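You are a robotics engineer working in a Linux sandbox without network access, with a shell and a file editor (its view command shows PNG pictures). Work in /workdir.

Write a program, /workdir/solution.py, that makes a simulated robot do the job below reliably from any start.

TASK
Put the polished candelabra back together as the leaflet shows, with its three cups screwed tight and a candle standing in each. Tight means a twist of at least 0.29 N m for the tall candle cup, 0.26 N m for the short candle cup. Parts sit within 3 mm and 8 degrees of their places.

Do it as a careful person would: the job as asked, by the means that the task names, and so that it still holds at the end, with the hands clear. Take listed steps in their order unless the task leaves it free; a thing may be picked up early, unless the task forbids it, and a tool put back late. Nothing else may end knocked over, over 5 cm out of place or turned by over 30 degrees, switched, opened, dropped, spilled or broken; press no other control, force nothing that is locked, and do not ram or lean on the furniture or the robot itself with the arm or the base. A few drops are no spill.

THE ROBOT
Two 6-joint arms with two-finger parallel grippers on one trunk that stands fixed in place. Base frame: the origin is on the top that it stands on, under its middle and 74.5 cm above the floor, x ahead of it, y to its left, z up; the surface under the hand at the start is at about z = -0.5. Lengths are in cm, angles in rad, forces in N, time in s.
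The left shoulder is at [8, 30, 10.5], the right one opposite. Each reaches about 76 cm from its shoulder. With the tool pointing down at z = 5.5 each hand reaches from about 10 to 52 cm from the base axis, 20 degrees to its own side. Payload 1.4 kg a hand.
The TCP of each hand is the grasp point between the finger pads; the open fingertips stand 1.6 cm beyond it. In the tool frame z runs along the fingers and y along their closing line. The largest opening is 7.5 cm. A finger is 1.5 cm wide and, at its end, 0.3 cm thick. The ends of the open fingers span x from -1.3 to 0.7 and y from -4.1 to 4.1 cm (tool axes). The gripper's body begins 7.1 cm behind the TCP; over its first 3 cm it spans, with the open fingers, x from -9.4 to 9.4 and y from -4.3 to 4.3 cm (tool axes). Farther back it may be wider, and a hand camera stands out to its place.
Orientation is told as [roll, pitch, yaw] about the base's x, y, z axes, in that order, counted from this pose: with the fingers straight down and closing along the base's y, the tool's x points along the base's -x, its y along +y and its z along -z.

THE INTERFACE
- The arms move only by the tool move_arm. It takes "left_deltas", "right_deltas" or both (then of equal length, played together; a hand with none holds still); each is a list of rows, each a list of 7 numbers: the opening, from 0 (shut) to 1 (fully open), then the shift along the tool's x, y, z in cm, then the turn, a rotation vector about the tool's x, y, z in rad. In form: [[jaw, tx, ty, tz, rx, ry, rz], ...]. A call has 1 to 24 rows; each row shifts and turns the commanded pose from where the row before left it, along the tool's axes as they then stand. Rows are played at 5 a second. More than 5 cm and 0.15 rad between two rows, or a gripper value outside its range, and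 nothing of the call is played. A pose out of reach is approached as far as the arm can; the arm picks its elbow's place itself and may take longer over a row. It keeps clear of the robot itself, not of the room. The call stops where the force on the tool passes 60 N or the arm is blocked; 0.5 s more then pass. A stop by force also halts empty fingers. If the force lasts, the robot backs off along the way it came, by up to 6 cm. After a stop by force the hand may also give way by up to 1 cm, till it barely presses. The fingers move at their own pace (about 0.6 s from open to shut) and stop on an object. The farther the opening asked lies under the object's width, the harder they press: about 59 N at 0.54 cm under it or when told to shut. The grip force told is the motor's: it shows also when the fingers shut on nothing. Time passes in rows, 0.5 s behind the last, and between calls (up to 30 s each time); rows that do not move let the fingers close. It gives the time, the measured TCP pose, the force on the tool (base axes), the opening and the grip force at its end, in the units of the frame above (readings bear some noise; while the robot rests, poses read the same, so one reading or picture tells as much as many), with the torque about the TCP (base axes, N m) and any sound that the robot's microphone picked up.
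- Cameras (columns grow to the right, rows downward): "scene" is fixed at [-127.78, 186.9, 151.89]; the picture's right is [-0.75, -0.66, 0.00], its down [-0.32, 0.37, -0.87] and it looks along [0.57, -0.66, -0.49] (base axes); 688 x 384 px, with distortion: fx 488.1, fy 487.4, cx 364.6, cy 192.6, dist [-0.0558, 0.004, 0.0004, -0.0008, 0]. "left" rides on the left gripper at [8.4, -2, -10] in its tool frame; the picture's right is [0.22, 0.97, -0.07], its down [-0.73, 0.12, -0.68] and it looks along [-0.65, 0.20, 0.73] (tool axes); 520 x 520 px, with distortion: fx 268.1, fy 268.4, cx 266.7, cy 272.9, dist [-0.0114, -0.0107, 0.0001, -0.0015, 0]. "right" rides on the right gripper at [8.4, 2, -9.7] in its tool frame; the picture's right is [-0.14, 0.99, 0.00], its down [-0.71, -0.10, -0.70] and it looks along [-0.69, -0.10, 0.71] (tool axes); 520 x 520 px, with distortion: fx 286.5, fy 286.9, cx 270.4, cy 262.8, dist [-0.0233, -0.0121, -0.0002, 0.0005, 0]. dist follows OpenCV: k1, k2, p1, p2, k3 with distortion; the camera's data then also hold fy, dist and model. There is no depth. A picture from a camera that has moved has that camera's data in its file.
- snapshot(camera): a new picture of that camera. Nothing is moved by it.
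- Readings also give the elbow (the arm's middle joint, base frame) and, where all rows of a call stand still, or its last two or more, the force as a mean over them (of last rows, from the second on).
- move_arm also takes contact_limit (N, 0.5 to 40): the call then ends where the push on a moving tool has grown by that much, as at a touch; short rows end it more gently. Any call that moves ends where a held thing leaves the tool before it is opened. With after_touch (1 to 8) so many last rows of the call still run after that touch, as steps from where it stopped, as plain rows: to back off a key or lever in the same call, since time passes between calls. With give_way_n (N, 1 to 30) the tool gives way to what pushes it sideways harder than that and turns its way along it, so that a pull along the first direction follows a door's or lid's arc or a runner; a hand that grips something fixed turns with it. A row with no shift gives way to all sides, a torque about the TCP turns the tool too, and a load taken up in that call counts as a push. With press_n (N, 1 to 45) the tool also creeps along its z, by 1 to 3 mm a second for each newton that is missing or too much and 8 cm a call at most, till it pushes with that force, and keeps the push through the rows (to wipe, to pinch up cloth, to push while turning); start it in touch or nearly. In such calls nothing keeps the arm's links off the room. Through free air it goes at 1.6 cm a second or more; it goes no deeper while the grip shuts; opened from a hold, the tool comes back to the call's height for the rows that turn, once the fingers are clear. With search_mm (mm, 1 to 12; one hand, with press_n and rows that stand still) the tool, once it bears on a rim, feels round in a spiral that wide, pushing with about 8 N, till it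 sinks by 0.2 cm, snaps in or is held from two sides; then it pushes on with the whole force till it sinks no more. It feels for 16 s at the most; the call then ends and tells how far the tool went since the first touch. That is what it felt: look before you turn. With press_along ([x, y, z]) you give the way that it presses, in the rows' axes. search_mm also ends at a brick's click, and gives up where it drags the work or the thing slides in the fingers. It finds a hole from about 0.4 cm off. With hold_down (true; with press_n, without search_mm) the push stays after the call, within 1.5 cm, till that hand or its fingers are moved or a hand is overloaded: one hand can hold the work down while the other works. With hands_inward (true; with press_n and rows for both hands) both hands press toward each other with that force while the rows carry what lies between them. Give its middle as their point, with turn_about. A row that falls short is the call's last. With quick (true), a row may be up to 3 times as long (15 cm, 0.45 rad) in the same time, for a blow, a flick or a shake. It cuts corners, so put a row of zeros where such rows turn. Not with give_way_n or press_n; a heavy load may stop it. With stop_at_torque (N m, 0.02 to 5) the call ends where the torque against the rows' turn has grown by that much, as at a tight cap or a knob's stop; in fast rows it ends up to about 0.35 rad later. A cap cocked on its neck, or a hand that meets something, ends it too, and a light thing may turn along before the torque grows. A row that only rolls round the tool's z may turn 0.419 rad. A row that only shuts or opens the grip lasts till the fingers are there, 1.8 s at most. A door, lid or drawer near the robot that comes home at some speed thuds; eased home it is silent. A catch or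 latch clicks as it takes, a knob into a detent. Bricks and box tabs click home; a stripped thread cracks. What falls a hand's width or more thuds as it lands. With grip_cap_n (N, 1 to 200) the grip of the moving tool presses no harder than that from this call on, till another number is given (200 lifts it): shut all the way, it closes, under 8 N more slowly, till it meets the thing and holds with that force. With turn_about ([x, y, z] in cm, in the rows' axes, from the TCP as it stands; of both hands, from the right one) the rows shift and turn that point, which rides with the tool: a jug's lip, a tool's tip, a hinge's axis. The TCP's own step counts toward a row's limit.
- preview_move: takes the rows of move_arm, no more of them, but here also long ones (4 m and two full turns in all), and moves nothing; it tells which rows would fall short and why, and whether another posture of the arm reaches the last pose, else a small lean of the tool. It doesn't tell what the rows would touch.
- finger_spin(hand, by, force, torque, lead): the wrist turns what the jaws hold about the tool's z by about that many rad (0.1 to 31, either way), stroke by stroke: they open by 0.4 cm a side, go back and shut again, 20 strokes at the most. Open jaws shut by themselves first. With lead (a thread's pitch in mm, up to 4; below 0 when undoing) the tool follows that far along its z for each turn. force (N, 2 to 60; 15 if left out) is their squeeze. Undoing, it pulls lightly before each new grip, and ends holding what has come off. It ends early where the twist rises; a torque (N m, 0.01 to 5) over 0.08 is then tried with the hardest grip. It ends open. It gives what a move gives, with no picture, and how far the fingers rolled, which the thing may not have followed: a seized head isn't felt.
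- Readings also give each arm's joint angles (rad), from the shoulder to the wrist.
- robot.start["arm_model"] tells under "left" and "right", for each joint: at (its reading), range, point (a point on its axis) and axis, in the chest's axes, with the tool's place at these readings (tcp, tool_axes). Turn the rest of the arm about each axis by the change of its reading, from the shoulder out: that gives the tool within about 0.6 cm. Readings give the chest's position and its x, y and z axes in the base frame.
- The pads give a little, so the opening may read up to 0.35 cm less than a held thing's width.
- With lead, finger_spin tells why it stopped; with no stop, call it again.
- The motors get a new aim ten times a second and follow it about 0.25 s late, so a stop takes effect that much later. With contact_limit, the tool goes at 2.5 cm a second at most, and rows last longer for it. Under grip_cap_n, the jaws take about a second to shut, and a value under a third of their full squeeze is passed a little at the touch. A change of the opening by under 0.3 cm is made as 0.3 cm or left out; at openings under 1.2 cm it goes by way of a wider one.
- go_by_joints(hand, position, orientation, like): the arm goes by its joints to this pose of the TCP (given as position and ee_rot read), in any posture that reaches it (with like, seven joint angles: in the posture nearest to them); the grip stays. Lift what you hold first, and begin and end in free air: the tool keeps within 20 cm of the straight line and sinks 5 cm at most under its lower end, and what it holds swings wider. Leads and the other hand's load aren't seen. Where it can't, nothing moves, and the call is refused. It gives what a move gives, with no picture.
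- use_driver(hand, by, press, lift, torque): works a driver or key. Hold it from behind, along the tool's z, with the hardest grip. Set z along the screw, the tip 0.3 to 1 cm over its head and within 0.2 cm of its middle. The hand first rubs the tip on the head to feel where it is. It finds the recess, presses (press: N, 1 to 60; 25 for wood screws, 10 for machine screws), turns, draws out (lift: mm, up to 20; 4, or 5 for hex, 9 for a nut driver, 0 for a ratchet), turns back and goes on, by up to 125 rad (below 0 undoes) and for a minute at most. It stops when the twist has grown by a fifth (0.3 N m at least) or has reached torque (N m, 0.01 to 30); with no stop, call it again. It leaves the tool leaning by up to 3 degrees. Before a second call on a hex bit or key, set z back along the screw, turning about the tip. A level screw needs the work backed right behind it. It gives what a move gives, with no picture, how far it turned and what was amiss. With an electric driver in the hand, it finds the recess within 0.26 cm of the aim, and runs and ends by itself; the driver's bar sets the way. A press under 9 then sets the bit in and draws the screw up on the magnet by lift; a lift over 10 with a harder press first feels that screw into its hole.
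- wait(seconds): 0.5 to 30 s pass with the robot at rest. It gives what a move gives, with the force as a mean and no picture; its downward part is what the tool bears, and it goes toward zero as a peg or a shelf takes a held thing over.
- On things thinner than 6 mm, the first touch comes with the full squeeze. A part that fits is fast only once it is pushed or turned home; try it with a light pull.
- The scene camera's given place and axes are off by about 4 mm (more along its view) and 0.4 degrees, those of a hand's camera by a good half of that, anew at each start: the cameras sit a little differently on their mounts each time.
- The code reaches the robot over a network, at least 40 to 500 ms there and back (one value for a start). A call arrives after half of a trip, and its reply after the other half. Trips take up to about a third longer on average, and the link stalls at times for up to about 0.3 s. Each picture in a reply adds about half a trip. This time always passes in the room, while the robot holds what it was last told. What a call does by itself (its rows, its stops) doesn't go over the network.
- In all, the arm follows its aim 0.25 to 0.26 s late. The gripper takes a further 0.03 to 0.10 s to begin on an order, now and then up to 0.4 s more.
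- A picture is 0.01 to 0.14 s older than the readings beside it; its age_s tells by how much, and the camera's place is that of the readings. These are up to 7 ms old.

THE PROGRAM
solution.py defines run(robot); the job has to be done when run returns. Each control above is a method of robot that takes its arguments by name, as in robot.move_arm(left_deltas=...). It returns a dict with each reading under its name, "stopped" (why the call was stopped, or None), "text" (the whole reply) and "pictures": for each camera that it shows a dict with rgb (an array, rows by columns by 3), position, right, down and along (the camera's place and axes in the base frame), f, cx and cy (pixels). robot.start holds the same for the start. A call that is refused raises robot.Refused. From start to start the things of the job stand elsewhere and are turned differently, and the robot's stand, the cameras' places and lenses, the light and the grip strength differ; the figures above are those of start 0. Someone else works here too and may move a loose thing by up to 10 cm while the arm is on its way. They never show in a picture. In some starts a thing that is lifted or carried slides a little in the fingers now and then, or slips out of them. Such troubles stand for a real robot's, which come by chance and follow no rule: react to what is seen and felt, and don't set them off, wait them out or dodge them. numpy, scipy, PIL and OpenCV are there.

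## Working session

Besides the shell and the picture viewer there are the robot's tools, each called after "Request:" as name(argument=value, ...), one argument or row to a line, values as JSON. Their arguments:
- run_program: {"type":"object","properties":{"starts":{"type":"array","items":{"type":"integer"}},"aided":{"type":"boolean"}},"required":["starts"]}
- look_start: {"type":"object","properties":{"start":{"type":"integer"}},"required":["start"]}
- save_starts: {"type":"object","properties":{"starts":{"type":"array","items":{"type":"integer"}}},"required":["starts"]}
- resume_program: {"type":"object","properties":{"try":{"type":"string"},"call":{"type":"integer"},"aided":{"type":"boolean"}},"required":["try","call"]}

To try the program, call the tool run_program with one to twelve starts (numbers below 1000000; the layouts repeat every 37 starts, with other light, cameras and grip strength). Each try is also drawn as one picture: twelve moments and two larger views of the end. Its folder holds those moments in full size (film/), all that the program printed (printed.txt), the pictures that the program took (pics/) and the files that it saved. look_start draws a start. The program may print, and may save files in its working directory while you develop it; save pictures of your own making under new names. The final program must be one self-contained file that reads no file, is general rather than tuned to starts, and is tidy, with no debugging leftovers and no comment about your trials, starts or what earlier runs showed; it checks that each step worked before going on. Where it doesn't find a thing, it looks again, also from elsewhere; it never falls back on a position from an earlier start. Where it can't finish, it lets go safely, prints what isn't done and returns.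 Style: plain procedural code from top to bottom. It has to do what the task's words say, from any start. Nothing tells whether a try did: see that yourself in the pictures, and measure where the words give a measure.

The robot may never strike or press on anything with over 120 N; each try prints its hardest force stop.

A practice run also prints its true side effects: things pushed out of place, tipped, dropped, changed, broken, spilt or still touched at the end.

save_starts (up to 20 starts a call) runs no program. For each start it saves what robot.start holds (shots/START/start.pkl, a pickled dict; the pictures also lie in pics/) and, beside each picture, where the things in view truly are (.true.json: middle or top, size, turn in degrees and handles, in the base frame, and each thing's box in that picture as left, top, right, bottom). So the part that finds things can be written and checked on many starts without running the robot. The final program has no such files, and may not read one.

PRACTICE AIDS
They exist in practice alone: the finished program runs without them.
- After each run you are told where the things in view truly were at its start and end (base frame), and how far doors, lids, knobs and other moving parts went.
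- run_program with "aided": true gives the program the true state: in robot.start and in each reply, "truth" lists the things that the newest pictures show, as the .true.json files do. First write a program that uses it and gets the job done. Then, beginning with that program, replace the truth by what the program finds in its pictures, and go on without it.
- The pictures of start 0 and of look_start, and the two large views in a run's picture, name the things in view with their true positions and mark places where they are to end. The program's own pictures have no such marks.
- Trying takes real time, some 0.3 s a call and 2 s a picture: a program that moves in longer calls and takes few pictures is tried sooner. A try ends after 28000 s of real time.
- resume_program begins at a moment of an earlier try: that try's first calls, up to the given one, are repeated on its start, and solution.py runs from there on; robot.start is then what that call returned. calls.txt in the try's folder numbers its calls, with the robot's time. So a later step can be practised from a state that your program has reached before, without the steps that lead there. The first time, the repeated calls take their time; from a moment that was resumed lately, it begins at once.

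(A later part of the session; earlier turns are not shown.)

```bash
cd /workdir/dev; cat src/g_room.py src/h_move.py
```

```text
# ---------------------------------------------------------------- keeping clear

THINGS = {}
HELD = {hand: None for hand in SIDE}
ARM = {hand: {} for hand in SIDE}
PARK = [-0.15, -0.4, 1.2, 1.0, 0, 0]
SHUNNED = []

# The robot keeps its hands, as they are read, out of these.
STAND = [make_thing('mast', [0, 0, 0], np.eye(3))] + [make_thing('plinth', shoulder(hand) * [1, 1, 0], np.eye(3)) for hand in SIDE]

# Balls (x, y, z, radius) that fill a finger, from its pad outward, and the rest of the hand, in the tool's axes.
FINGER_BALLS = np.array([
    [0.4, 0.15, 1.3, 0.3], [-0.3, 0.15, 1.3, 0.3], [0.4, 0.2, 0.6, 0.3], [-0.3, 0.2, 0.6, 0.3], [-1.0, 0.2, 0.6, 0.3],
    [0.35, 0.3, -0.2, 0.35], [-0.7, 0.3, -0.2, 0.35], [-1.7, 0.3, -0.2, 0.35], [0.3, 0.4, -1.2, 0.45],
    [-1.2, 0.4, -1.2, 0.45], [-2.6, 0.4, -1.2, 0.45], [0.1, 0.65, -2.4, 0.65], [-1.8, 0.6, -2.4, 0.6],
    [-3.7, 0.5, -2.4, 0.5], [-0.2, 0.95, -3.7, 0.95], [-2.6, 0.8, -3.7, 0.8], [-4.9, 0.6, -3.8, 0.6],
    [-0.4, 1.2, -5.4, 1.2], [-3.0, 1.2, -5.4, 1.2], [-6.2, 0.8, -5.0, 0.9], [-8.5, 0.8, -5.5, 1.0]])
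HAND_BALLS = np.array([[x, y, -8.4, 2.2] for x in (-7.4, -4.3, -1.2) for y in (-2.7, 0, 2.7)]
                      + [[-4.4, 0, -12.5, 3.6], [-4.4, 0, -16.6, 3.8], [2.5, 0, -11.5, 2.0], [5.5, 0, -11.5, 2.0]])


def hand_balls(hand, width, held=None):
    finger = FINGER_BALLS + [0, width / 2, 0, 0]
    balls = [finger, finger * [1, -1, 1, 1], HAND_BALLS, [[*(MOUNT[hand][0] - 1.3 * MOUNT[hand][1][:, 2]), 2.1]]]
    if held:
        points = SHAPES[held['kind']]['points']
        balls.append(np.c_[to_world(held, points[np.linspace(0, len(points) - 1, 60).astype(int)]), np.zeros(60)])
    return np.vstack(balls)


def link_balls(hand, q):
    """Middles and radii of balls that fill an arm from the shoulder to the wrist."""
    _, R, joints = forward(hand, q)
    j = np.moveaxis(joints + ERROR[hand][18:21], -2, 0)
    motor = -(R @ about(2, -q[..., 5]))[..., 0]
    middles = [j[k] + (j[k + 1] - j[k]) * t for k in (0, 1) for t in (0, 0.2, 0.4, 0.6, 0.8)]
    middles += [j[2], j[3] + 3.5 * motor, j[3] + 6.5 * motor]
    return np.stack(middles, -2), np.array([4.8, 4.1, 3.8, 3.8, 4.6, 6.5, 5.5, 4.6, 4.1, 3.9, 4.4, 3.3, 3.3])


def arm_balls(hand, p, R):
    balls = hand_balls(hand, ARM[hand]['width'], HELD[hand])
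    return np.vstack([np.c_[p + balls[:, :3] @ R.T, balls[:, 3]], np.c_[link_balls(hand, link_angles(hand, p, R))]])


def distance_to(things, points, radii=0.0):
    """How far balls are from the nearest of the things; negative inside."""
    flat, radii = points.reshape(-1, 3), np.broadcast_to(radii, points.shape[:-1]).ravel()
    distance = np.full(len(flat), 99.0)
    for thing in things:
        shape = SHAPES[thing['kind']]
        local = to_local(thing, flat)
        outside = norm(np.maximum(np.abs(local - shape['middle']) - shape['half'], 0))
        near = np.nonzero(outside < radii + 4)[0]
        for some in np.array_split(near, len(near) // 4000 + 1):
            heights = shape['planes'].astype(np.float32) @ np.c_[local[some], np.ones(len(some))].T.astype(np.float32)
            outside[some] = np.min([piece.max(0) for piece in np.split(heights, shape['starts'][1:])], 0)
        distance = np.minimum(distance, outside * thing['size'])
    return (distance - radii).reshape(points.shape[:-1])


def clearance(hand, p, R, width, held=None, ignore=(), low=False):
    """How far an arm stays, at tool poses, from everything, and from the poses that the other arm has claimed.

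    With low, the fingertips may come right down to a surface.
    """
    balls = hand_balls(hand, width, held)
    links, link_radii = link_balls(hand, link_angles(hand, p, R))
    middles = np.concatenate([p[:, None] + balls[:, :3] @ inverse(R), links[:, 3:]], 1)
    radii = np.broadcast_to(np.r_[balls[:, 3], link_radii[3:]], middles.shape[:2])
    gaps = distance_to([THINGS['room']], middles, radii)
    if low:
        gaps = np.where(radii < 0.4, 10 * gaps + 1.1, gaps)
    things = [THINGS[name] for name in THINGS.keys() - {'room', *ignore}]
    things += [dict(THINGS[side + ' plate'], kind='plinth') for side in SIDE]
    gaps = np.minimum(gaps, distance_to(things, middles, radii))
    other = ARM[OTHER[hand]]
    others = np.vstack([arm_balls(OTHER[hand], *pose) for pose in [(other['p'], other['R'])] + other['claims']])
    near = cdist(middles.reshape(-1, 3), others[::-4, :3]).min(1).reshape(gaps.shape) < 22
    apart = (cdist(middles[near], others[:, :3]) - others[:, 3]).min(1, initial=99)
    gaps[near] = np.minimum(gaps[near], apart - radii[near] - 0.7)
    own = (norm(middles[:, 30:len(balls), None] - links[:, None, :9]) - link_radii[:9]).min(2) - balls[30:, 3]
    read_p, read_R, joints = forward(hand, motor_angles(hand, p, R))
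    barred = distance_to(STAND, read_p[:, None] + balls[:, :3] @ inverse(read_R), balls[:, 3])
    # With its wrist over the shoulder an arm would swing round.
    outboard = norm((joints[:, 3] - shoulder(hand))[:, :2]) - 6
    return np.c_[gaps, own, barred, outboard].min(1)


def joint_line(hand, start, goal, step=4.8, step_turn=0.145):
    """Joint angles along a line, so that the tool's steps fit into rows."""
    count = 1
    while True:
        q = np.linspace(start, goal, count + 1)
        p, R, _ = forward(hand, q)
        excess = max(norm(np.diff(p, axis=0)).max() / step, norm(turn_vector(R[1:] @ inverse(R[:-1]))).max() / step_turn)
        if excess <= 1:
            return q[1:]
        count = max(count + 1, int(count * excess))


def plan_way(hand, start, goal, width):
    """Motor angles by way of which an arm gets to a goal well clear of everything."""
    def gaps(q):
        return clearance(hand, *true_pose(hand, q), width, HELD[hand])

    ends = np.array([start, goal])
    end_gaps = gaps(ends)
    for wanted, count in (2.5, 0), (2.5, 60), (1.5, 150):
        corners = np.array([start, goal, mirrored(hand, PARK)])
        nodes = RANDOM.dirichlet([0.5, 0.5, 0.4], count) @ corners
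        nodes += RANDOM.normal(size=(count, 6)) * RANDOM.uniform(0, 0.4, (count, 1))
        nodes[:, 1:4] -= RANDOM.uniform(0, 1, (count, 1)) * [0.3, 0.15, 0.1]
        nodes = np.clip(np.vstack([corners[2:], nodes]), JOINT_LOW + [0.1, 0.1, 0.6, 0.1, 0.15, 0.05], JOINT_HIGH - 0.1)
        nodes = np.vstack([ends, nodes[(gaps(nodes) > wanted + 1) & (count > 0)]])
        cost = cdist(nodes, nodes, 'minkowski', w=[3, 3, 3, 1, 1, 1]) + 0.3
        checked = set()
        for _ in range(count + 1):
            before = dijkstra(cost, indices=1, return_predecessors=True)[1]
            way = [0]
            while way[-1] not in (1, -9999):
                way.append(before[way[-1]])
            if way[-1] != 1:
                break
            for i, j in zip(way, way[1:]):
                if (i, j) not in checked:
                    q = joint_line(hand, nodes[i], nodes[j], 1.5, 0.1)
                    needed = np.minimum(wanted, (end_gaps - 0.2 + 6 * cdist(q, ends)).min(1))
                    if (gaps(q) < needed).any():
                        cost[i, j] = cost[j, i] = np.inf
                        break
                    checked.add((i, j))
            else:
                return nodes[way[1:]]
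    raise NoWay('there is no free way for the %s arm' % hand)


# ---------------------------------------------------------------- moving

FULL_OPENING = 7.5


def note_readings(reply):
    for hand, arm in ARM.items():
        arm['q'] = backward(hand, *read_pose(reply, hand))
        arm['p'], arm['R'] = true_pose(hand, arm['q'])
        arm['width'], arm['joints'] = reply[hand + '_gripper_width'], reply[hand + '_joint angles']


def rows_through(hand, angles, opening):
    """The rows that lead an arm from its commanded pose through motor angles."""
    poses = [ARM[hand]['aim'], *zip(*forward(hand, angles)[:2])]
    return {hand + '_deltas': [[float(opening / FULL_OPENING), *((p - last_p) @ last_R).tolist(), *turn_vector(last_R.T @ R).tolist()]
                               for (last_p, last_R), (p, R) in zip(poses, poses[1:])]}


def play(robot, hand, angles, **options):
    """Commands an arm through motor angles, one for each row. Gives the last reply."""
    arm = ARM[hand]
    angles = np.vstack([joint_line(hand, a, b) for a, b in zip([aimed_angles(hand), *angles], angles)])
    for batch in np.array_split(angles, (len(angles) + 23) // 24):
        reply = robot.move_arm(**rows_through(hand, batch, arm['opening']), **options)
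        note_readings(reply)
        arm['aim'] = forward(hand, batch[-1])[:2]
        if reply['stopped'] or 'out of reach' in reply['text']:
            arm['aim'] = read_pose(reply, hand)
            break
    return reply


def sure(reply):
    if reply['stopped']:
        raise Trouble('a move was stopped: %s' % reply['stopped'])


def aimed_angles(hand):
    return backward(hand, *ARM[hand]['aim'])


def sweep(robot, hand, goal):
    """Moves the joints straight to motor angles, and eases in so that the arm does not swing."""
    start = aimed_angles(hand)
    q = np.vstack([start, joint_line(hand, start, goal)])
    sure(play(robot, hand, np.vstack([q[1:-1], q[-1] + np.outer([0.45, 0.12, 0, 0], q[-2] - q[-1])])))


def regain_aim(robot, hand):
    """Rows that fall short shift the commanded pose. If that shows, commands the pose at which the free arm stands."""
    arm = ARM[hand]
    if np.abs(arm['q'] - aimed_angles(hand)).max() > 0.025:
        log('REGAIN', hand, np.degrees(arm['q'] - aimed_angles(hand)))  #dev
        p, R = arm['aim'] = forward(hand, arm['q'])[:2]
        with suppress(robot.Refused):
            note_readings(robot.go_by_joints(hand=hand, position=p.tolist(), like=arm['joints'],
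                                             orientation=Rotation.from_matrix(R @ DOWN).as_euler('xyz').tolist()))


def travel(robot, hand, goal, opening=None):
    """Takes an arm through free air to motor angles."""
    arm = ARM[hand]
    regain_aim(robot, hand)
    way = plan_way(hand, arm['q'], goal, max(arm['width'], opening or 0))
    arm.update(opening=opening or arm['opening'], sag=np.zeros(6))
    for q in way:
        sweep(robot, hand, q)
        regain_aim(robot, hand)
        if np.abs(arm['q'] - q).max() > 0.08:
            raise Trouble('the %s arm did not get where it was sent' % hand)


def follow(robot, hand, p, R, **options):
    """Leads the tool through true poses, one for each row."""
    return play(robot, hand, motor_angles(hand, np.array(p), np.array(R)) + ARM[hand]['sag'], **options)


def glide(robot, hand, p, R, step=1.0, **options):
    """Moves the tool straight to a true pose."""
    arm = ARM[hand]
    rotation = turn_vector(R @ arm['R'].T)
    share = np.linspace(0, 1, int(max(norm(p - arm['p']) / step, norm(rotation) / 0.08)) + 2)[1:, None]
    return follow(robot, hand, arm['p'] + share * (p - arm['p']), turn(share * rotation) @ arm['R'], **options)


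def trim(hand, p, R, gain):
    """Learns by how much the soft joints fall short of a pose that they were sent to."""
    arm = ARM[hand]
    arm['sag'] = np.clip(arm['sag'] + gain * (motor_angles(hand, p, R) - arm['q']), -0.05, 0.05)


def reach(robot, hand, p, R, tolerance=0.04):
    """Glides to a pose in free air, and goes on till the readings are there."""
    allowed = 1.3
    for _ in range(5):
        sure(glide(robot, hand, p, R))
        miss = norm(ARM[hand]['p'] - p)
        if miss < tolerance:
            break
        if miss > allowed:
            SHUNNED.append((hand, p, R))
            ARM[hand]['sag'] = np.zeros(6)
            raise Trouble('the %s arm is held back' % hand)
        allowed = max(0.35, 0.7 * miss)
        trim(hand, p, R, 0.8)


def set_jaws(robot, hand, opening, **options):
    ARM[hand]['opening'] = opening
    return play(robot, hand, [aimed_angles(hand)], **options)


def park(robot, hand):
    if norm(ARM[hand]['q'] - mirrored(hand, PARK)) > 0.1:
        travel(robot, hand, mirrored(hand, PARK))


# ---------------------------------------------------------------- looking

def both_hands():
    return [thing for arm in ARM.values() for thing in hand_things(arm['p'], arm['R'], arm['width'])]


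def take_view(robot, hand):
    view = make_view(hand, robot.snapshot(camera=hand)['pictures'][hand], ARM[hand]['width'])
    view['hands'] = both_hands()
    mark_open(view, hand_things(*view['tool'], view['width']))
    if WOOD_YELLOW:
        mark_colours(view)
    return view


def viewpoints(hand, target, liking, distances, ignore):
    """Motor angles, best first, at which a hand's camera sees a point. Liking rates the camera's offsets from it."""
    count = 12000
    outward = unit(RANDOM.normal(size=(count, 3)))
    outward[:, 2] = np.abs(outward[:, 2]) - 0.1
    outward = unit(outward)
    offsets = outward * RANDOM.uniform(*distances, (count, 1))
    spots = unit(np.c_[RANDOM.uniform(-0.45, 0.45, count), RANDOM.uniform(-0.55, -0.25, count), np.ones(count)])
    sight = spots @ MOUNT[hand][1].T
    R = turn(outward * RANDOM.uniform(-np.pi, np.pi, (count, 1))) @ turn(
        unit(np.cross(outward, sight)) * angle_between(sight, -outward)[:, None])
    p = target + offsets - R @ MOUNT[hand][0]
    q = backward(hand, p, R)
    rating = np.where(joint_margin(hand, p, R) > 0.06, liking(offsets) - 0.25 * norm(q - ARM[hand]['q']), -np.inf)
    best = np.argsort(-rating)[:np.isfinite(rating).sum()]
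    other = ARM[OTHER[hand]]
    screens = hand_things(other['p'], other['R'], other['width']) + [t for name, t in THINGS.items() if name not in ignore]
    for some in np.array_split(best, len(best) // 40 + 1):
        some = some[cast(target, outward[some], screens)[0] > norm(offsets[some])]
        if len(some):
            for k in some[clearance(hand, p[some], R[some], ARM[hand]['width'], HELD[hand]) > 1.8]:
                yield motor_angles(hand, p[k], R[k])


def look_at(robot, hand, target, liking, distances, ignore):
    """Brings a hand's camera to a good place to see a point."""
    for goal in islice(viewpoints(hand, target, liking, distances, ignore), 4):
        with suppress(NoWay):
            return travel(robot, hand, goal, FULL_OPENING)
    raise NoWay('the %s camera finds no place to look from' % hand)
```

```bash
cd /workdir/dev; cat src/i_grip.py src/j_fetch.py
```

```text
# ---------------------------------------------------------------- choosing grips

STEM_TOP, PAN_FLOOR, CUP_DEPTH, THREAD = COLLAR_TOP + 5.72, 0.29, 2.1, 0.43

# The leaflet's steps: the kind of part, what carries it, its seat there, and how far it goes down onto or into that.
STEPS = {
    'stem': ('stem', 'foot', (0, 0, COLLAR_TOP), ROD_TOP - COLLAR_TOP),
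    'arm': ('arm', 'foot', (0, 0, STEM_TOP), ROD_TOP - STEM_TOP),
    'tall cup': ('tall cup', 'foot', (0, 0, STEM_TOP + HUB_TOP), ROD_TOP - STEM_TOP - HUB_TOP),
    'left pan': ('pan', 'arm', (-STUD_X, 0, HUB_TOP), STUD_TOP - HUB_TOP),
    'right pan': ('pan', 'arm', (STUD_X, 0, HUB_TOP), STUD_TOP - HUB_TOP),
    'left cup': ('short cup', 'arm', (-STUD_X, 0, HUB_TOP + PAN_FLOOR), STUD_TOP - HUB_TOP - PAN_FLOOR),
    'right cup': ('short cup', 'arm', (STUD_X, 0, HUB_TOP + PAN_FLOOR), STUD_TOP - HUB_TOP - PAN_FLOOR),
    'left candle': ('candle', 'left cup', (0, 0, 3.8 - CUP_DEPTH), CUP_DEPTH),
    'middle candle': ('candle', 'tall cup', (0, 0, 5.2 - CUP_DEPTH), CUP_DEPTH),
    'right candle': ('candle', 'right cup', (0, 0, 3.8 - CUP_DEPTH), CUP_DEPTH),
}
HELD_DOWN_BY = {'stem': 'arm', 'arm': 'tall cup', 'left pan': 'left cup', 'right pan': 'right cup'}
MOUNTED, TIGHTENED = set(), set()

# A grip: the height on the part's axis where it is held, the x and z of the pads that come there, the width there,
# the tilt about the closing line (0 is along the axis; more brings the camera down) and the closing line's own slope.
TILTS = np.arange(-3.1, 3.15, 0.1)
WAISTS = {'stem': [(2.2, -0.1, 0.4, 3.5)], 'arm': [(0.95, 0.15, 1.0, 2.7)], 'arm end': [(0.75, 0.15, 1.0, 2.7)],
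          'tall cup': [(4.5, -0.25, 0.6, 2.9), (2.65, -0.1, 0.4, 4.7)], 'short cup': [(2.9, -0.25, 0.6, 2.9), (2.9, 0, 0.8, 2.9)],
          'pan': [(0.95, 0.15, 1.0, 5.0)], 'candle': [(6.5, -0.2, 0.2, 2.0), (6.0, 0, 0.9, 2.0)]}
LENGTHS = {'stem': 5.72, 'tall cup': 5.2, 'short cup': 3.8}
GRIPS = {kind: np.array([[*waist, tilt, 0] for waist in waists for tilt in TILTS]
                        + [[LENGTHS[kind] / 2, 0, 0.8, LENGTHS[kind], 0, s * np.pi / 2] for s in (1, -1) if kind in LENGTHS])
         for kind, waists in WAISTS.items()}
AROUND = np.radians(np.arange(0, 360, 10))
HOVER, SPARE, LEAST_SPARE = 5.0, 1.6, 0.7


def seat(name):
    """The part of a step as it is to sit."""
    kind, carrier, place, _ = STEPS[name]
    return dict(THINGS[carrier], kind=kind, p=to_world(THINGS[carrier], place))


def entry_depth(name):
    return STEPS[name][3] * THINGS['foot']['size']


def grip_poses(thing, around, grips):
    """Tool poses that hold a thing with grips, turned around its axis."""
    height, x, z, _, tilt, slope = np.moveaxis(np.asarray(grips, float), -1, 0)
    R = thing['R'] @ about(2, around) @ about(0, slope) @ about(1, -tilt) @ DOWN
    return to_world(thing, height[..., None] * UP) - R[..., 0] * x[..., None] - R[..., 2] * z[..., None], R


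def way_out(R):
    """The steepest direction in which open fingers slide past what lies between them."""
    return unit(UP - R[..., 1] * R[..., 2:, 1])


def rate_poses(hand, p, R, widths, lift, bodies=(), ignore=()):
    """How well an arm can come down to tool poses and close on the bodies there; -inf where it cannot."""
    margin = np.minimum(joint_margin(hand, p, R), joint_margin(hand, p + lift * way_out(R), R))
    slope = np.abs(R[:, 2, 1])
    rating = np.full(len(p), -np.inf)
    for width in np.unique(widths):
        good = np.nonzero((margin > 0.03) & (slope < 0.7) & (widths == width))[0]
        balls = hand_balls(hand, width + 0.5)
        good = good[distance_to(bodies, p[good, None] + balls[:, :3] @ inverse(R[good]), balls[:, 3]).min(1) > 0]
        gap = np.full(len(good), 1.4)
        for height in np.linspace(0, lift, 3):
            if len(good):
                gap = np.minimum(gap, clearance(hand, p[good] + height * way_out(R[good]), R[good], width + LEAST_SPARE,
                                                ignore=ignore, low=True))
                good, gap = good[gap > 0.05], gap[gap > 0.05]
        rating[good] = 2 * np.log(gap / 1.4) + np.log(np.minimum(margin[good], 0.2) / 0.2)
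    for shunned_hand, shunned_p, shunned_R in SHUNNED:
        rating -= 4 * (shunned_hand == hand) * (norm(p - shunned_p) < 3) * (norm(norm(R - shunned_R)) < 0.6)
    return rating - 3 * slope - 0.05 * norm(link_angles(hand, p, R)[:, 4:])


def turns_around(thing):
    return np.array([0, np.pi]) if thing['kind'] == 'arm' else AROUND + heading(thing['R'][2])


def rate_grips(hand, thing, lift, name):
    """Ratings of all grips (rows) and turns (columns) for a thing that stands in for the named one."""
    grips = GRIPS[thing['kind']]
    k, around = grid(np.arange(len(grips)), turns_around(thing))
    body = THINGS['arm'] if thing['kind'] == 'arm end' else thing
    rating = rate_poses(hand, *grip_poses(thing, around, grips[k]), grips[k, 3] * thing['size'], lift, [body], [name])
    return (rating - 0.4 * (k >= len(TILTS))).reshape(len(grips), -1)


def stopovers(name, thing):
    """Ways to set a thing down, upright or as it lies, on roomy spots of the board."""
    spots = to_world(THINGS['board'], np.c_[tuple(grid(np.arange(-26, 27, 2), np.arange(-10, 9, 2), [0]))])
    room = distance_to([THINGS[other] for other in THINGS.keys() - {'room', name}], spots + UP)
    kind, R = thing['kind'], thing['R']
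    yaws = np.radians(np.arange(0, 360, 30))
    turns = about(2, yaws[:6]) if kind == 'arm' else [np.eye(3)]
    if kind not in ('arm', 'pan') and R[2, 2] < 0.9:
        turns += list(about(2, yaws) @ (R if R[2, 2] > -0.6 else about(1, np.radians(RESTS[kind][1]))))
    for _ in range(3):
        spot = spots[room.argmax()]
        if room.max() > 2.5:
            yield from (resting(kind, R, spot, thing['size']) for R in turns)
        room[norm(spots - spot) < 12] = 0


def is_allowed(robot, hand, p, R, width):
    """Asks the robot whether it lets a hand come down to a pose."""
    over, there = motor_angles(hand, p + np.outer([HOVER, -0.2], way_out(R)), np.array([R, R]))
    angles = np.vstack([np.linspace(aimed_angles(hand), over, 9)[1:], there])
    return 'fall short' not in robot.preview_move(**rows_through(hand, angles, min(width + SPARE, FULL_OPENING)))['text']


def plan_fetch(robot, name):
    """The hand, turn and grip for a step's part, and where to set it down first if no grip serves its seat as well."""
    def ratings(thing, lift=HOVER):
        return np.array([rate_grips(hand, thing, lift, name) for hand in SIDE])

    part = THINGS[name]
    grips, turns, here = GRIPS[part['kind']], turns_around(part), ratings(part)
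    # With a tilt near 0.6 the hand's camera sees the gap between the part and its seat.
    awkward = np.abs(grips[:, 4] - 0.6)
    spots, onward = [None], [ratings(seat(name), entry_depth(name) + 2).max(2) - 0.8 * awkward - 8 * np.maximum(awkward - 0.5, 0)]
    for _ in range(300):
        if len(spots) == 1 and (here.max(2) + onward[0]).max() < here.max() - 1.5:
            for spot in stopovers(name, part):
                between = ratings(spot).max(2)
                spots.append(spot)
                onward.append(between + max((between + onward[0]).max(), -12) - 1.3)
        total = here + np.max(onward, 0)[..., None]
        if total.max() == -np.inf:
            break
        side, k, j = np.unravel_index(total.argmax(), total.shape)
        hand = list(SIDE)[side]
        if is_allowed(robot, hand, *grip_poses(part, turns[j], grips[k]), grips[k, 3]):
            stopover = spots[np.argmax(onward, 0)[side, k]]; DEV['rating'] = total.max(); log('plan', name, hand, grips[k], '%.1f' % total.max(), 'refused', _, stopover and (stopover['p'], stopover['R'][:, 2]))  #dev
            return hand, turns[j], grips[k], spots[np.argmax(onward, 0)[side, k]]
        here[side, max(k - 2, 0):k + 3, max(j - 1, 0):j + 2] -= 0.15
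        here[side, k, j] = -np.inf
    raise Trouble('no hand can take the %s' % part['kind'])


# ---------------------------------------------------------------- picking up and setting down

def all_but(*names):
    return [thing for name, thing in THINGS.items() if name not in names + ('room',)]


def held_thing(hand, tool=None):
    p, R = tool or (ARM[hand]['p'], ARM[hand]['R'])
    return dict(HELD[hand], p=p + R @ HELD[hand]['p'], R=R @ HELD[hand]['R'])


def note_held(hand, thing, tool):
    HELD[hand] = dict(thing, p=(thing['p'] - tool[0]) @ tool[1], R=tool[1].T @ thing['R'])


def is_upright(thing):
    return thing['R'][2, 2] > 0.97


def close_on(robot, hand, thing, width):
    set_jaws(robot, hand, 0.0, grip_cap_n=25 if thing['kind'] == 'candle' else 200)
    if abs(ARM[hand]['width'] - width) > 0.6:
        set_jaws(robot, hand, 0.0)
    if abs(ARM[hand]['width'] - width) > 0.6:
        log('bad width', rd(hand))  #dev
        raise Trouble('the fingers did not close on the %s' % thing['kind'])


def let_go(robot, hand):
    """Takes the strain off what a hand holds, and opens the fingers."""
    arm = ARM[hand]
    glide(robot, hand, arm['p'], arm['R'])
    HELD[hand] = None
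    set_jaws(robot, hand, min(arm['width'] + SPARE, FULL_OPENING))
    arm['sag'] = np.zeros(6)


def back_off(robot, hand, distance=HOVER):
    """Draws a hand up and away, as far as it can go."""
    arm = ARM[hand]
    p = arm['p'] + np.linspace(0, distance, 11)[:, None] * way_out(arm['R'])
    R = np.tile(arm['R'], (11, 1, 1))
    gaps = clearance(hand, p, R, arm['width'])
    free = np.cumprod((joint_margin(hand, p, R) > 0) & (gaps > min(gaps[0], 0) - 0.3)).sum()
    if free > 1:
        sure(glide(robot, hand, p[free - 1], arm['R']))


def pick_up(robot, hand, name, around, grip):
    thing, arm = THINGS[name], ARM[hand]
    width = grip[3] * thing['size']
    p, R = grip_poses(thing, around, grip)
    room = clearance(hand, p[None], R[None], width + LEAST_SPARE, ignore=[name], low=True)[0]
    opening = min(width + LEAST_SPARE + room, width + SPARE, FULL_OPENING)
    travel(robot, hand, motor_angles(hand, p + HOVER * way_out(R), R), opening)
    spread = leeway(0.5, 0.05, 0.01 if is_upright(thing) else 0.05, 0.15)
    for _ in range(2):
        seen, rating = find_again(thing, [take_view(robot, hand)], all_but(name), spread)
        log('pick look', name, DEV['nv'] - 1, '%.2f' % rating, diff(seen, thing))  #dev
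        if rating < 0.45:
            raise Trouble('the %s is no longer where it was' % thing['kind'])
        if thing['kind'] != 'arm':
            seen['R'] = swing(thing['R'][:, 2], seen['R'][:, 2]) @ thing['R']
        height = (arm['p'] - p) @ way_out(R)
        THINGS[name] = thing = seen
        p, R = grip_poses(thing, around, grip)
        if height > 1:
            sure(glide(robot, hand, p + height * way_out(R), R))
        reach(robot, hand, p, R, tolerance=0.08)
    log('at grip', arm['p'] - p, rd(hand))  #dev
    close_on(robot, hand, thing, width)
    log('shut', arm['p'] - p, rd(hand))  #dev
    note_held(hand, THINGS.pop(name), (p, R))
    sure(glide(robot, hand, p + HOVER * way_out(R), R))
    arm['sag'] = np.zeros(6)
    check_held(hand, [take_view(robot, hand)])


def check_held(hand, views):
    """Sees how the fingers hold their thing now. The first view is the hand's own."""
    was = held_thing(hand, views[0]['tool'])
    thing, rating = find_again(was, views, all_but(), leeway(0.4, 0.4, 0.15, 0.15))
    log('held', views[0]['n'], '%.2f' % rating, diff(thing, was))  #dev
    if rating < 0.35 or ARM[hand]['width'] < 1:
        raise Trouble('the %s is not in the fingers as it should be' % thing['kind'])
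    note_held(hand, thing, views[0]['tool'])


def carry_over(robot, hand, goal, lift, room_to_turn=0):
    """Carries what a hand holds to above its goal, if wanted with room for some steps of clockwise turning."""
    R = goal['R'] @ about(2, turns_around(goal)) @ HELD[hand]['R'].T
    p = goal['p'] - R @ HELD[hand]['p']
    rating = rate_poses(hand, p, R, ARM[hand]['width'], lift)
    k = (rating + 0.2 * sum(np.maximum(np.roll(rating, step + 1), -5) for step in range(room_to_turn))).argmax()
    if rating[k] == -np.inf:
        raise Trouble('the %s cannot be put down as it is held' % goal['kind'])
    travel(robot, hand, motor_angles(hand, p[k] + lift * UP, R[k]))


def pose_for(hand, goal):
    """The tool pose, near the present one, that puts the held thing at its goal."""
    now = held_thing(hand)['R']
    R = swing(now[:, 2], goal['R'][:, 2])
    if goal['kind'] == 'arm':
        R = about(2, wrap(heading(goal['R'][:, 0]) - heading(now[:, 0]), np.pi)) @ R
    R = R @ ARM[hand]['R']
    return goal['p'] - R @ HELD[hand]['p'], R


def lower(robot, hand, p, R):
    """Lowers the tool towards a pose, and a little past it, till what it holds bears on something."""
    arm, pushes = ARM[hand], []
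    start = height = arm['p'][2] - p[2]
    while height > -0.5:
        height -= 1.0 if 1.3 < height < start - 2.6 else 0.3
        reply = follow(robot, hand, [p + height * UP], [R])
        pushes.append(reply[hand + '_ft_force'][2])
        behind = arm['p'][2] - p[2] - height
        log('  down %.2f' % height, arm['p'] - p - height * UP, rd(hand).split('F')[1])  #dev
        if reply['stopped'] or behind > 0.55 or (behind > 0.1 and pushes[-1] - pushes[0] > 3):
            return
        if len(pushes) == 1:
            trim(hand, p + height * UP, R, 0.6)


def set_down(robot, hand, goal):
    """Puts what a hand holds on the board. Gives the thing as it lies there."""
    carry_over(robot, hand, goal, HOVER)
    for height in 2.0, 0.6:
        check_held(hand, [take_view(robot, hand)])
        p, R = pose_for(hand, goal)
        reach(robot, hand, p + height * UP, R, tolerance=0.1)
    lower(robot, hand, p, R)
    let_go(robot, hand)
    back_off(robot, hand)
    thing, rating = find_again(goal, [take_view(robot, hand)], all_but(), leeway(0.8, 0.05, 0.01 if is_upright(goal) else 0.08, 0.3))
    log('set down', DEV['nv'] - 1, '%.2f' % rating, diff(thing, goal))  #dev
    if rating < 0.45:
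        raise Trouble('the %s did not stay where it was put' % goal['kind'])
    return thing


def fetch(robot, name):
    """Gets a step's part into a hand, with a grip that suits its seat. Gives the hand."""
    for _ in range(4):
        for hand in SIDE:
            park(robot, hand)
        hand, around, grip, stopover = plan_fetch(robot, name)
        pick_up(robot, hand, name, around, grip)
        if stopover is None:
            return hand
        THINGS[name] = set_down(robot, hand, stopover)
    raise Trouble('the %s cannot be gripped to suit its seat' % STEPS[name][0])
```

```bash
cd /workdir/dev; cat src/k_mount.py src/l_run.py
```

```text
# ---------------------------------------------------------------- putting parts on

# Where to try, around the place that the pictures give, when a part does not go on.
PECKS = np.vstack([np.zeros((2, 3)), circle(0.07, 0, sides=5), circle(0.15, 0, sides=8)])


def riders(name):
    """The mounted parts that a part carries, also by way of others."""
    return [rider for other in STEPS if other in MOUNTED and STEPS[other][1] == name for rider in [other] + riders(other)]


def with_load(name):
    thing = THINGS[name]
    return dict(thing, load=[dict(THINGS[rider], p=to_local(thing, THINGS[rider]['p']), R=thing['R'].T @ THINGS[rider]['R'])
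                             for rider in riders(name)])


def note_with_load(name, thing):
    THINGS[name] = make_thing(thing['kind'], thing['p'], thing['R'], thing['size'])
    THINGS.update(zip(riders(name), load_of(thing)))


def check_candelabra(views, held=()):
    """Sees where the candelabra stands now, and how the arm is turned on its rod. Gives the likeness."""
    others = all_but('foot', *riders('foot')) + list(held)
    foot, rating = find_again(with_load('foot'), views, others, leeway(0.4, 0.01, yaw=0.08), 0.45)
    log('   foot', diff(foot, THINGS['foot']), '%.2f' % rating, 'yaw %.1f' % np.degrees(heading(foot['R'][:, 0]) - heading(THINGS['board']['R'][:, 0])))  #dev
    if rating > 0.3:
        note_with_load('foot', foot)
        if 'arm' in MOUNTED:
            others = all_but('arm', *riders('arm')) + list(held)
            note_with_load('arm', fit(with_load('arm'), views, others, leeway(1e-4, 1e-4, yaw=0.03), (8, 4, 3)))
            log('   arm', diff(THINGS['arm'], seat('arm')))  #dev
    return rating


def watch(robot, hand, name):
    """Brings the other hand's camera to where it sees a step's seat across the view of the working hand."""
    p, R = pose_for(hand, seat(name))
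    entry = seat(name)['p'] + entry_depth(name) * UP
    own = unit((camera_pose(hand, p, R, ERROR[hand])[0] - entry) * [1, 1, 0])

    def liking(offsets):
        return -3 * np.abs(unit(offsets) @ own) - 3 * np.abs(unit(offsets)[:, 2] - 0.25) - 0.15 * norm(offsets)

    ARM[hand]['claims'] = [(p + height * UP, R) for height in (0, HOVER)]
    look_at(robot, OTHER[hand], entry + 0.3 * UP, liking, (10, 26), [STEPS[name][1]])
    ARM[hand]['claims'] = []
    o = camera_pose(OTHER[hand], ARM[OTHER[hand]]['p'], ARM[OTHER[hand]]['R'], ERROR[OTHER[hand]])[0] - entry; log('watch d %.1f along %.2f up %.2f' % (norm(o), unit(o) @ own, unit(o)[2]))  #dev


def measure(robot, hand, name):
    """Sees with both cameras how the held part stands to its seat. Gives the tool pose that would seat it."""
    kind, carrier, place, depth = STEPS[name]
    views = [take_view(robot, hand), take_view(robot, OTHER[hand])]
    held = held_thing(hand, views[0]['tool'])
    check_candelabra(views, [held])
    # A pan is hollow, so it hides no more of its stud than a lower, solid one would.
    others = [dict(t, p=t['p'] - 0.45 * UP) if t['kind'] == 'pan' else t for t in all_but(carrier)] + [held]
    entry = to_world(THINGS[carrier], place + (depth - 0.8) * UP)
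    near = fit(THINGS[carrier], views, others, leeway(0.15, 0.15), (6, 3, 2), entry)
    for view in views:
        shift = near['p'] - fit(near, [view], others, leeway(0.03, 0.08), (4, 2), entry)['p']
        view['p'] = view['p'] + shift
        log('   near', near['p'] - THINGS[carrier]['p'], 'view shift', shift)  #dev
    check_held(hand, views)
    shot(name, views, [near, held_thing(hand, views[0]['tool'])], entry + UP)  #dev
    return pose_for(hand, dict(near, kind=kind, p=to_world(near, place)))


def line_up(robot, hand, name, p, R):
    """Holds the part just over its entry. Gives the tool pose that would seat it."""
    above = (entry_depth(name) + 0.6) * UP
    for _ in range(4):
        reach(robot, hand, p + above, R, tolerance=0.25)
        p, R = measure(robot, hand, name)
        log('line up', p + above - ARM[hand]['p'], '%.1f' % np.degrees(norm(turn_vector(R @ ARM[hand]['R'].T))))  #dev
        if norm(p + above - ARM[hand]['p']) < 0.35 and norm(turn_vector(R @ ARM[hand]['R'].T)) < 0.04:
            break
    reach(robot, hand, p + above, R)
    return p, R


def put_on(robot, hand, name):
    """Lowers the held part onto its seat, or a cup onto the start of its thread."""
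    kind, arm = STEPS[name][0], ARM[hand]
    carry_over(robot, hand, seat(name), entry_depth(name) + 2, 6 if 'cup' in kind else 0)
    watch(robot, hand, name)
    p, R = measure(robot, hand, name)
    for peck in PECKS:
        p, R = line_up(robot, hand, name, p, R)
        lower(robot, hand, p + peck, R)
        p, R = measure(robot, hand, name)
        height = arm['p'][2] + (arm['R'] - R)[2] @ HELD[hand]['p'] - p[2]
        log('LOWERED', name, 'height %.2f' % height, 'peck', peck)  #dev
        if height < (0.7 if 'cup' in kind else 0.4):
            return
        glide(robot, hand, arm['p'] + max(entry_depth(name) + 0.6 - height, 0.5) * UP, arm['R'], 0.4)
    raise Trouble('the %s does not go on' % kind)


def leave_mounted(robot, hand, name):
    let_go(robot, hand)
    THINGS[name] = seat(name)
    MOUNTED.add(name)
    back_off(robot, hand)


def sits_right(thing, goal, slack=0):
    return norm(thing['p'] - goal['p']) < 0.4 + slack and angle_between(thing['R'][:, 2], UP) < 0.14


def check_seated(robot, name):
    """Looks whether a part sits where it should."""
    views = [take_view(robot, hand) for hand in SIDE]
    check_candelabra(views)
    goal = seat(name)
    thing, rating = find_again(goal, views, all_but(name), leeway(0.15, 0.3, 0.05, 0.1 if name == 'arm' else 1e-4))
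    log('SEATED', name, '%.2f' % rating, diff(thing, goal), truth(robot, name)); shot(name + ' end', views, [thing], middle_of(thing))  #dev
    if rating < 0.35 or not sits_right(thing, goal):
        raise Trouble('the %s does not sit right' % goal['kind'])


# ---------------------------------------------------------------- screwing

# In N m, and well over what the task asks for, since the twist is only reckoned from the motors.
TIGHT = 0.43
SEAT_STIFFNESS = 1.8
TWISTS = {name: [0.03] * 3 for name in STEPS if 'cup' in name}


def far_end(name, helper):
    """What the helping hand holds while a cup is screwed on, and the name of the part that it belongs to."""
    if name != 'tall cup':
        return THINGS[helper + ' pan'], helper + ' pan'
    return dict(THINGS['arm'], kind='arm end', p=to_world(THINGS['arm'], [-SIDE[helper] * STUD_X, 0, 0])), 'arm'


def plan_screwing(name):
    """The working hand, its grip, its first turn around the cup and its stroke; then the helper's turn and grip."""
    plans = []
    for hand in SIDE if name == 'tall cup' else name.split()[:1]:
        helper = OTHER[hand]
        handle, part = far_end(name, helper)
        holds, turns = GRIPS[handle['kind']], turns_around(handle)
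        # The wrist gives way least along the fingers, so they should point the way that the arm's end pushes.
        rating = rate_grips(helper, handle, HOVER, part) + np.abs(np.outer(np.sin(holds[:, 4]), np.sin(turns)))
        for hold in np.argsort(-rating.ravel())[:40:8]:
            i, j = np.unravel_index(hold, rating.shape)
            if rating[i, j] > -np.inf:
                ARM[helper]['claims'] = [grip_poses(handle, turns[j], holds[i])]
                free = rate_grips(hand, THINGS[name], 3, name)[:len(TILTS)] > -2.2
                ARM[helper]['claims'] = []
                steps = np.cumprod([np.roll(free, step, 1) for step in range(20)], 0).sum(0) - 1
                k, first = np.unravel_index(((steps >= 3) * 99 + steps - 15 * np.abs(TILTS[:, None] - 0.85)).argmax(), steps.shape)
                if steps[k, first] >= 3:
                    plans.append((steps[k, first] + 2 * rating[i, j], hand, GRIPS[THINGS[name]['kind']][k],
                                  turns_around(THINGS[name])[first], AROUND[steps[k, first]], turns[j], holds[i]))
    if not plans:
        raise Trouble('there is no room to turn the %s' % name)
    return max(plans, key=lambda plan: plan[0])[1:]


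def spun(centre, p, R, angles):
    """A pose turned clockwise about an upright axis."""
    Z = about(2, -np.asarray(angles, float))
    return centre + Z @ (p - centre), Z @ R


def twist_missing(name):
    """By how much each twist that was felt on a cup, less the arm's own friction, falls short of tight."""
    felt = np.array(TWISTS[name])
    return TIGHT + np.clip(np.median(felt), 0, 0.12) - felt


def feels_tight(name):
    return twist_missing(name)[-2:].max() <= 0


def twist(robot, hand, name, centre, span):
    """One clockwise stroke with a light push, in steps that shrink as the cup gets tight. Gives the angle turned."""
    arm, angle = ARM[hand], 0.0
    p, R = arm['p'] - 0.2 * UP, arm['R']
    o = []  #dev
    while angle < span:
        step = min(np.clip((twist_missing(name)[-6:].min() + 0.05) / SEAT_STIFFNESS, 0.03, 0.28), span + 0.03 - angle)
        reply = follow(robot, hand, *spun(centre, p, R, [angle + step / 2, angle + step]))
        sure(reply)
        angle += step
        TWISTS[name].append(reply[hand + '_ft_torque'][2] + np.cross(arm['p'] - centre, reply[hand + '_ft_force'])[2] / 100)
        o.append(TWISTS[name][-1])  #dev
        if step < 0.2 and angle < span: log('   tighten %.2f %.2f felt %.2f' % (angle, -turn_vector(arm['R'] @ R.T)[2], o[-1]), rd(hand).split('lag')[1], '| helper', rd(OTHER[hand]).split('lag')[1].split(' T ')[0])  #dev
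        if feels_tight(name):
            break
    log('  stroke %.2f of %.2f' % (angle, span), np.array(o), rd(hand).split('F')[1], '| helper', rd(OTHER[hand]).split('lag')[1].split(' T ')[0])  #dev
    return angle


def start_thread(robot, hand, name):
    """Turns a cup onto its thread with the grip that brought it, while it is still held straight."""
    park(robot, OTHER[hand])
    arm, centre = ARM[hand], held_thing(hand)['p']
    angles = np.arange(0.1, 1.6, 0.1)
    free = np.cumprod(rate_poses(hand, *spun(centre, arm['p'], arm['R'], angles), arm['width'], 3) > -3).sum()
    if free:
        twist(robot, hand, name, centre, angles[free - 1])


def hold_far_end(robot, helper, name, around, grip):
    width = grip[3] * THINGS['arm']['size']
    p, R = grip_poses(far_end(name, helper)[0], around, grip)
    travel(robot, helper, motor_angles(helper, p + HOVER * UP, R), width + SPARE)
    for _ in range(2):
        check_candelabra([take_view(robot, helper)])
        reach(robot, helper, *grip_poses(far_end(name, helper)[0], around, grip), tolerance=0.1)
    close_on(robot, helper, far_end(name, helper)[0], width)


def see_cup(robot, name):
    views = [take_view(robot, hand) for hand in SIDE]
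    check_candelabra(views)
    cup = fit(dict(THINGS[name], p=THINGS[name]['p'] + THREAD / 2 * UP), views, all_but(name), leeway(0.15, 0.2), (8, 4, 2))
    log('cup %.2f' % likeness(cup, views, all_but(name)), cup['p'] - THINGS[name]['p'], truth(robot, name))  #dev
    if likeness(cup, views, all_but(name)) < 0.3:
        raise Trouble('the %s is not on its thread' % name)
    return cup


def screw_tight(robot, name):
    """Screws a cup down till it feels tight in two grips running. The other hand keeps the candelabra from turning along."""
    for hand in SIDE:
        park(robot, hand)
    hand, grip, first, span, hold_turn, hold = plan_screwing(name)
    log('screw plan', hand, np.array([grip[4], first, span, hold_turn, hold[4]]))  #dev
    helper, width = OTHER[hand], grip[3] * THINGS[name]['size']
    hold_far_end(robot, helper, name, hold_turn, hold)
    p, R = grip_poses(THINGS[name], first, grip)
    travel(robot, hand, motor_angles(hand, p + 3 * UP, R), width + SPARE)
    cup, was_tight = see_cup(robot, name), False
    for stroke in range(int(45 / span) + 2):
        reach(robot, hand, *grip_poses(cup, first, grip), tolerance=0.15)
        close_on(robot, hand, cup, width)
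        angle = twist(robot, hand, name, cup['p'], span)
        let_go(robot, hand)
        if was_tight and feels_tight(name):
            let_go(robot, helper)
            back_off(robot, hand, 3)
            back_off(robot, helper, 3)
            return
        was_tight = feels_tight(name)
        if stroke % 5 == 4 or twist_missing(name)[-1] < TIGHT / 2:
            cup = see_cup(robot, name)
        back = np.linspace(angle, 0, int(angle / 0.14) + 2)
        sure(follow(robot, hand, *spun(cup['p'], *grip_poses(cup, first, grip), back)))
    raise Trouble('the %s does not get tight' % name)


# ---------------------------------------------------------------- the job

# Motor angles of the right arm, for either arm, from which its camera sees the table from many sides.
SURVEY = [[-0.12, -0.56, 1.98, 1.3, 0.4, 1.48], [0.52, 0.56, 1.17, 1.35, -1.0, 1.71], [-0.21, -0.23, 2.09, 1.12, -1.1, 1.68],
          [0.55, -0.37, 2.35, 0.2, -0.82, 1.4], [0.58, 0.29, 1.53, 1.38, -1.13, 0.0], [1.12, 0.02, 1.47, 1.25, -0.1, -0.99],
          [1.41, -0.24, 2.15, 1.13, 0.95, -1.57], [-0.16, -0.33, 1.87, 1.42, 0.12, -1.78]]
RACK_HOLES = [(19.05, 9.45, 0), (24.3, 9.45, 0), (29.55, 9.45, 0)]
ROUNDS = 20


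def begin(robot):
    note_readings(robot.start)
    for hand, arm in ARM.items():
        arm.update(aim=read_pose(robot.start, hand), opening=FULL_OPENING, sag=np.zeros(6), claims=[])
        note_mount(robot.start, hand)


def survey(robot):
    """Calibrates the arms from views all over the table, and finds the board and the robot's own stand."""
    views = []
    for hand in SIDE:
        sweep(robot, hand, np.array([ARM[hand]['q'][0], 0.2, 1.25, 1.3, 0, 0]))
        sweep(robot, hand, mirrored(hand, PARK))
    for hand in SIDE:
        for q in SURVEY:
            sweep(robot, hand, mirrored(hand, q))
            views.append(take_view(robot, hand))
        sweep(robot, hand, mirrored(hand, PARK))
    if calibrate(views) > 0.003:
        raise Trouble('the pictures do not fit together')
    board = find_board(views)
    level_frame(board, views)
    for hand, arm in ARM.items():
        arm['p'], arm['R'] = true_pose(hand, arm['q'])
    for view in views:
        view['hands'] = hand_things(*view['tool'], view['width'])
    table = board['p'][2] - BOARD_THICKNESS
    THINGS.update(board=board, room=dict(board, kind='room'), foot=dict(board, kind='foot'),
                  mast=make_thing('mast', [0, 0, table], np.eye(3)))
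    for hand in SIDE:
        column = make_thing('column', [*shoulder(hand)[:2], table], np.eye(3))
        plate = fit(dict(column, kind='plate'), views, [column], leeway(0.5, 0.1, yaw=0.01), (8, 5, 3))
        THINGS.update({hand + ' plate': plate, hand + ' column': dict(plate, kind='column')})
    log('board', board['p'], board['size'], [THINGS[h + ' plate']['p'] for h in SIDE])  #dev
    return views


def look_around(robot):
    """New views all over the table."""
    views = []
    for hand in SIDE:
        for usual in mirrored(hand, SURVEY):
            q = usual + RANDOM.normal(size=(12, 6)) * np.linspace(0.03, 0.2, 12)[:, None]
            p, R = true_pose(hand, q)
            free = (clearance(hand, p, R, FULL_OPENING) > 3) & (joint_margin(hand, p, R) > 0.03) & (p[:, 2] > 10)
            with suppress(NoWay):
                if free.any():
                    travel(robot, hand, q[free.argmax()], FULL_OPENING)
                    views.append(take_view(robot, hand))
        park(robot, hand)
    return views


def find_candelabra(views):
    if check_candelabra(nearest_views(views, middle_of(THINGS['foot']), 6)) > 0.45:
        return
    old = with_load('foot')
    for foot in find_things(views, ['foot'], THINGS['board'], all_but('foot', *riders('foot'))):
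        yaw = wrap(heading(foot['R'][:, 0]) - heading(old['R'][:, 0]), np.pi / 2)
        note_with_load('foot', dict(old, p=foot['p'], R=about(2, yaw) @ old['R']))
        if check_candelabra(nearest_views(views, middle_of(foot), 6)) > 0.45:
            return
    note_with_load('foot', old)
    raise Trouble('the foot of the candelabra is not to be seen')


def check_seats(views):
    """Sees which parts sit in their seats. One that is caught askew over its seat counts as loose."""
    for name, (_, carrier, _, _) in STEPS.items():
        if name in TIGHTENED or HELD_DOWN_BY.get(name) in MOUNTED or carrier not in MOUNTED | {'foot'}:
            if name in MOUNTED: n = nearest_views(views, middle_of(seat(name)), 6); t = fit(seat(name), n, all_but(name), leeway(.2, .3, .08, .1 if name == 'arm' else 1e-4), (6, 3, 2)); log('fixed', name, '%.2f' % likeness(t, n, all_but(name)), diff(t, seat(name)))  #dev
            continue
        goal = seat(name)
        thing, rating = find_again(goal, nearest_views(views, middle_of(goal), 6), all_but(name),
                                   leeway(0.2, 0.5, 0.08, 0.1 if name == 'arm' else 1e-4), 0.6)
        log('seat', name, name in MOUNTED, '%.2f' % rating, diff(thing, goal))  #dev
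        there = rating > (0.42 if name in MOUNTED else 0.55)
        screwed = name in MOUNTED and name in TWISTS
        MOUNTED.discard(name)
        THINGS.pop(name, None)
        if there and (screwed or sits_right(thing, goal, THREAD * (name in TWISTS))):
            THINGS[name] = goal
            MOUNTED.add(name)
        elif there:
            THINGS[name] = thing


def take_stock(views):
    """Finds the candelabra, the parts that are on it and those that are not."""
    board = THINGS['board']
    for name in STEPS.keys() - MOUNTED:
        THINGS.pop(name, None)
    find_candelabra(views)
    check_seats(views)
    wanted = [name for name in STEPS if name not in THINGS]
    kinds, found = [STEPS[name][0] for name in wanted], []
    for hole in RACK_HOLES:
        rating, candle = judged(dict(board, kind='candle', p=to_world(board, hole)), views, all_but())
        if rating > 0.55 and 'candle' in kinds:
            found.append(candle)
            kinds.remove('candle')
    found += find_things(views, kinds, board, all_but() + found)
    found.sort(key=lambda thing: -thing['p'][1])
    for name in wanted:
        kinds = [thing['kind'] for thing in found]
        if STEPS[name][0] in kinds:
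            THINGS[name] = found.pop(kinds.index(STEPS[name][0]))
            log('found', name, middle_of(THINGS[name]), THINGS[name]['R'][:, 2])  #dev


def make_safe(robot):
    """Sets down what is held, opens the hands and takes them clear."""
    for hand, arm in ARM.items():
        arm['claims'] = []
        with suppress(Trouble, robot.Refused):
            if arm['opening'] == 0 and (HELD[hand] is None or arm['width'] < 0.5):
                let_go(robot, hand)
            for _ in range(2):
                if clearance(hand, arm['p'][None], arm['R'][None], arm['width'], HELD[hand])[0] < 2:
                    back_off(robot, hand)
    for hand in 2 * sorted(SIDE, key=lambda hand: HELD[hand] is not None):
        for spot in stopovers(None, held_thing(hand)) if HELD[hand] else ():
            with suppress(Trouble, robot.Refused):
                if HELD[hand]:
                    set_down(robot, hand, spot)
        with suppress(Trouble, robot.Refused):
            park(robot, hand)


def mount(robot, name):
    DEV['tag'] = name; save('before ' + name)  #dev
    if name not in THINGS:
        raise Trouble('no %s was found' % STEPS[name][0])
    if name not in MOUNTED:
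        hand = fetch(robot, name)
        put_on(robot, hand, name)
        if name in TWISTS:
            start_thread(robot, hand, name)
        leave_mounted(robot, hand, name)
    if name in TWISTS:
        save('before screwing ' + name)  #dev
        screw_tight(robot, name)
        TIGHTENED.add(name)
    check_seated(robot, name)


def steps_left():
    return [name for name in STEPS if name not in (TIGHTENED if name in TWISTS else MOUNTED)]


def assemble(robot, views):
    """Goes through the steps. After the last one, and after any trouble, it looks at everything afresh."""
    patience = 2
    for _ in range(ROUNDS):
        try:
            if views != 'resume':  #dev
                take_stock(views or look_around(robot))
            if not steps_left():
                return
            if patience and STEPS.keys() - THINGS.keys():
                patience -= 1
                raise Trouble('not all parts were found')
            for name in steps_left():
                mount(robot, name)
                patience = 1
        except (Trouble, robot.Refused) as trouble:
            print('Starting over from a new look:', trouble)
            log('TROUBLE', DEV['tag'], trouble); DEV.setdefault('troubles', []).append(DEV['tag'])  #dev
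            if DEV['troubles'].count(DEV['tag']) >= 4 or DEV['clock'] > 2400: break  #dev
        views = None
        make_safe(robot)
```

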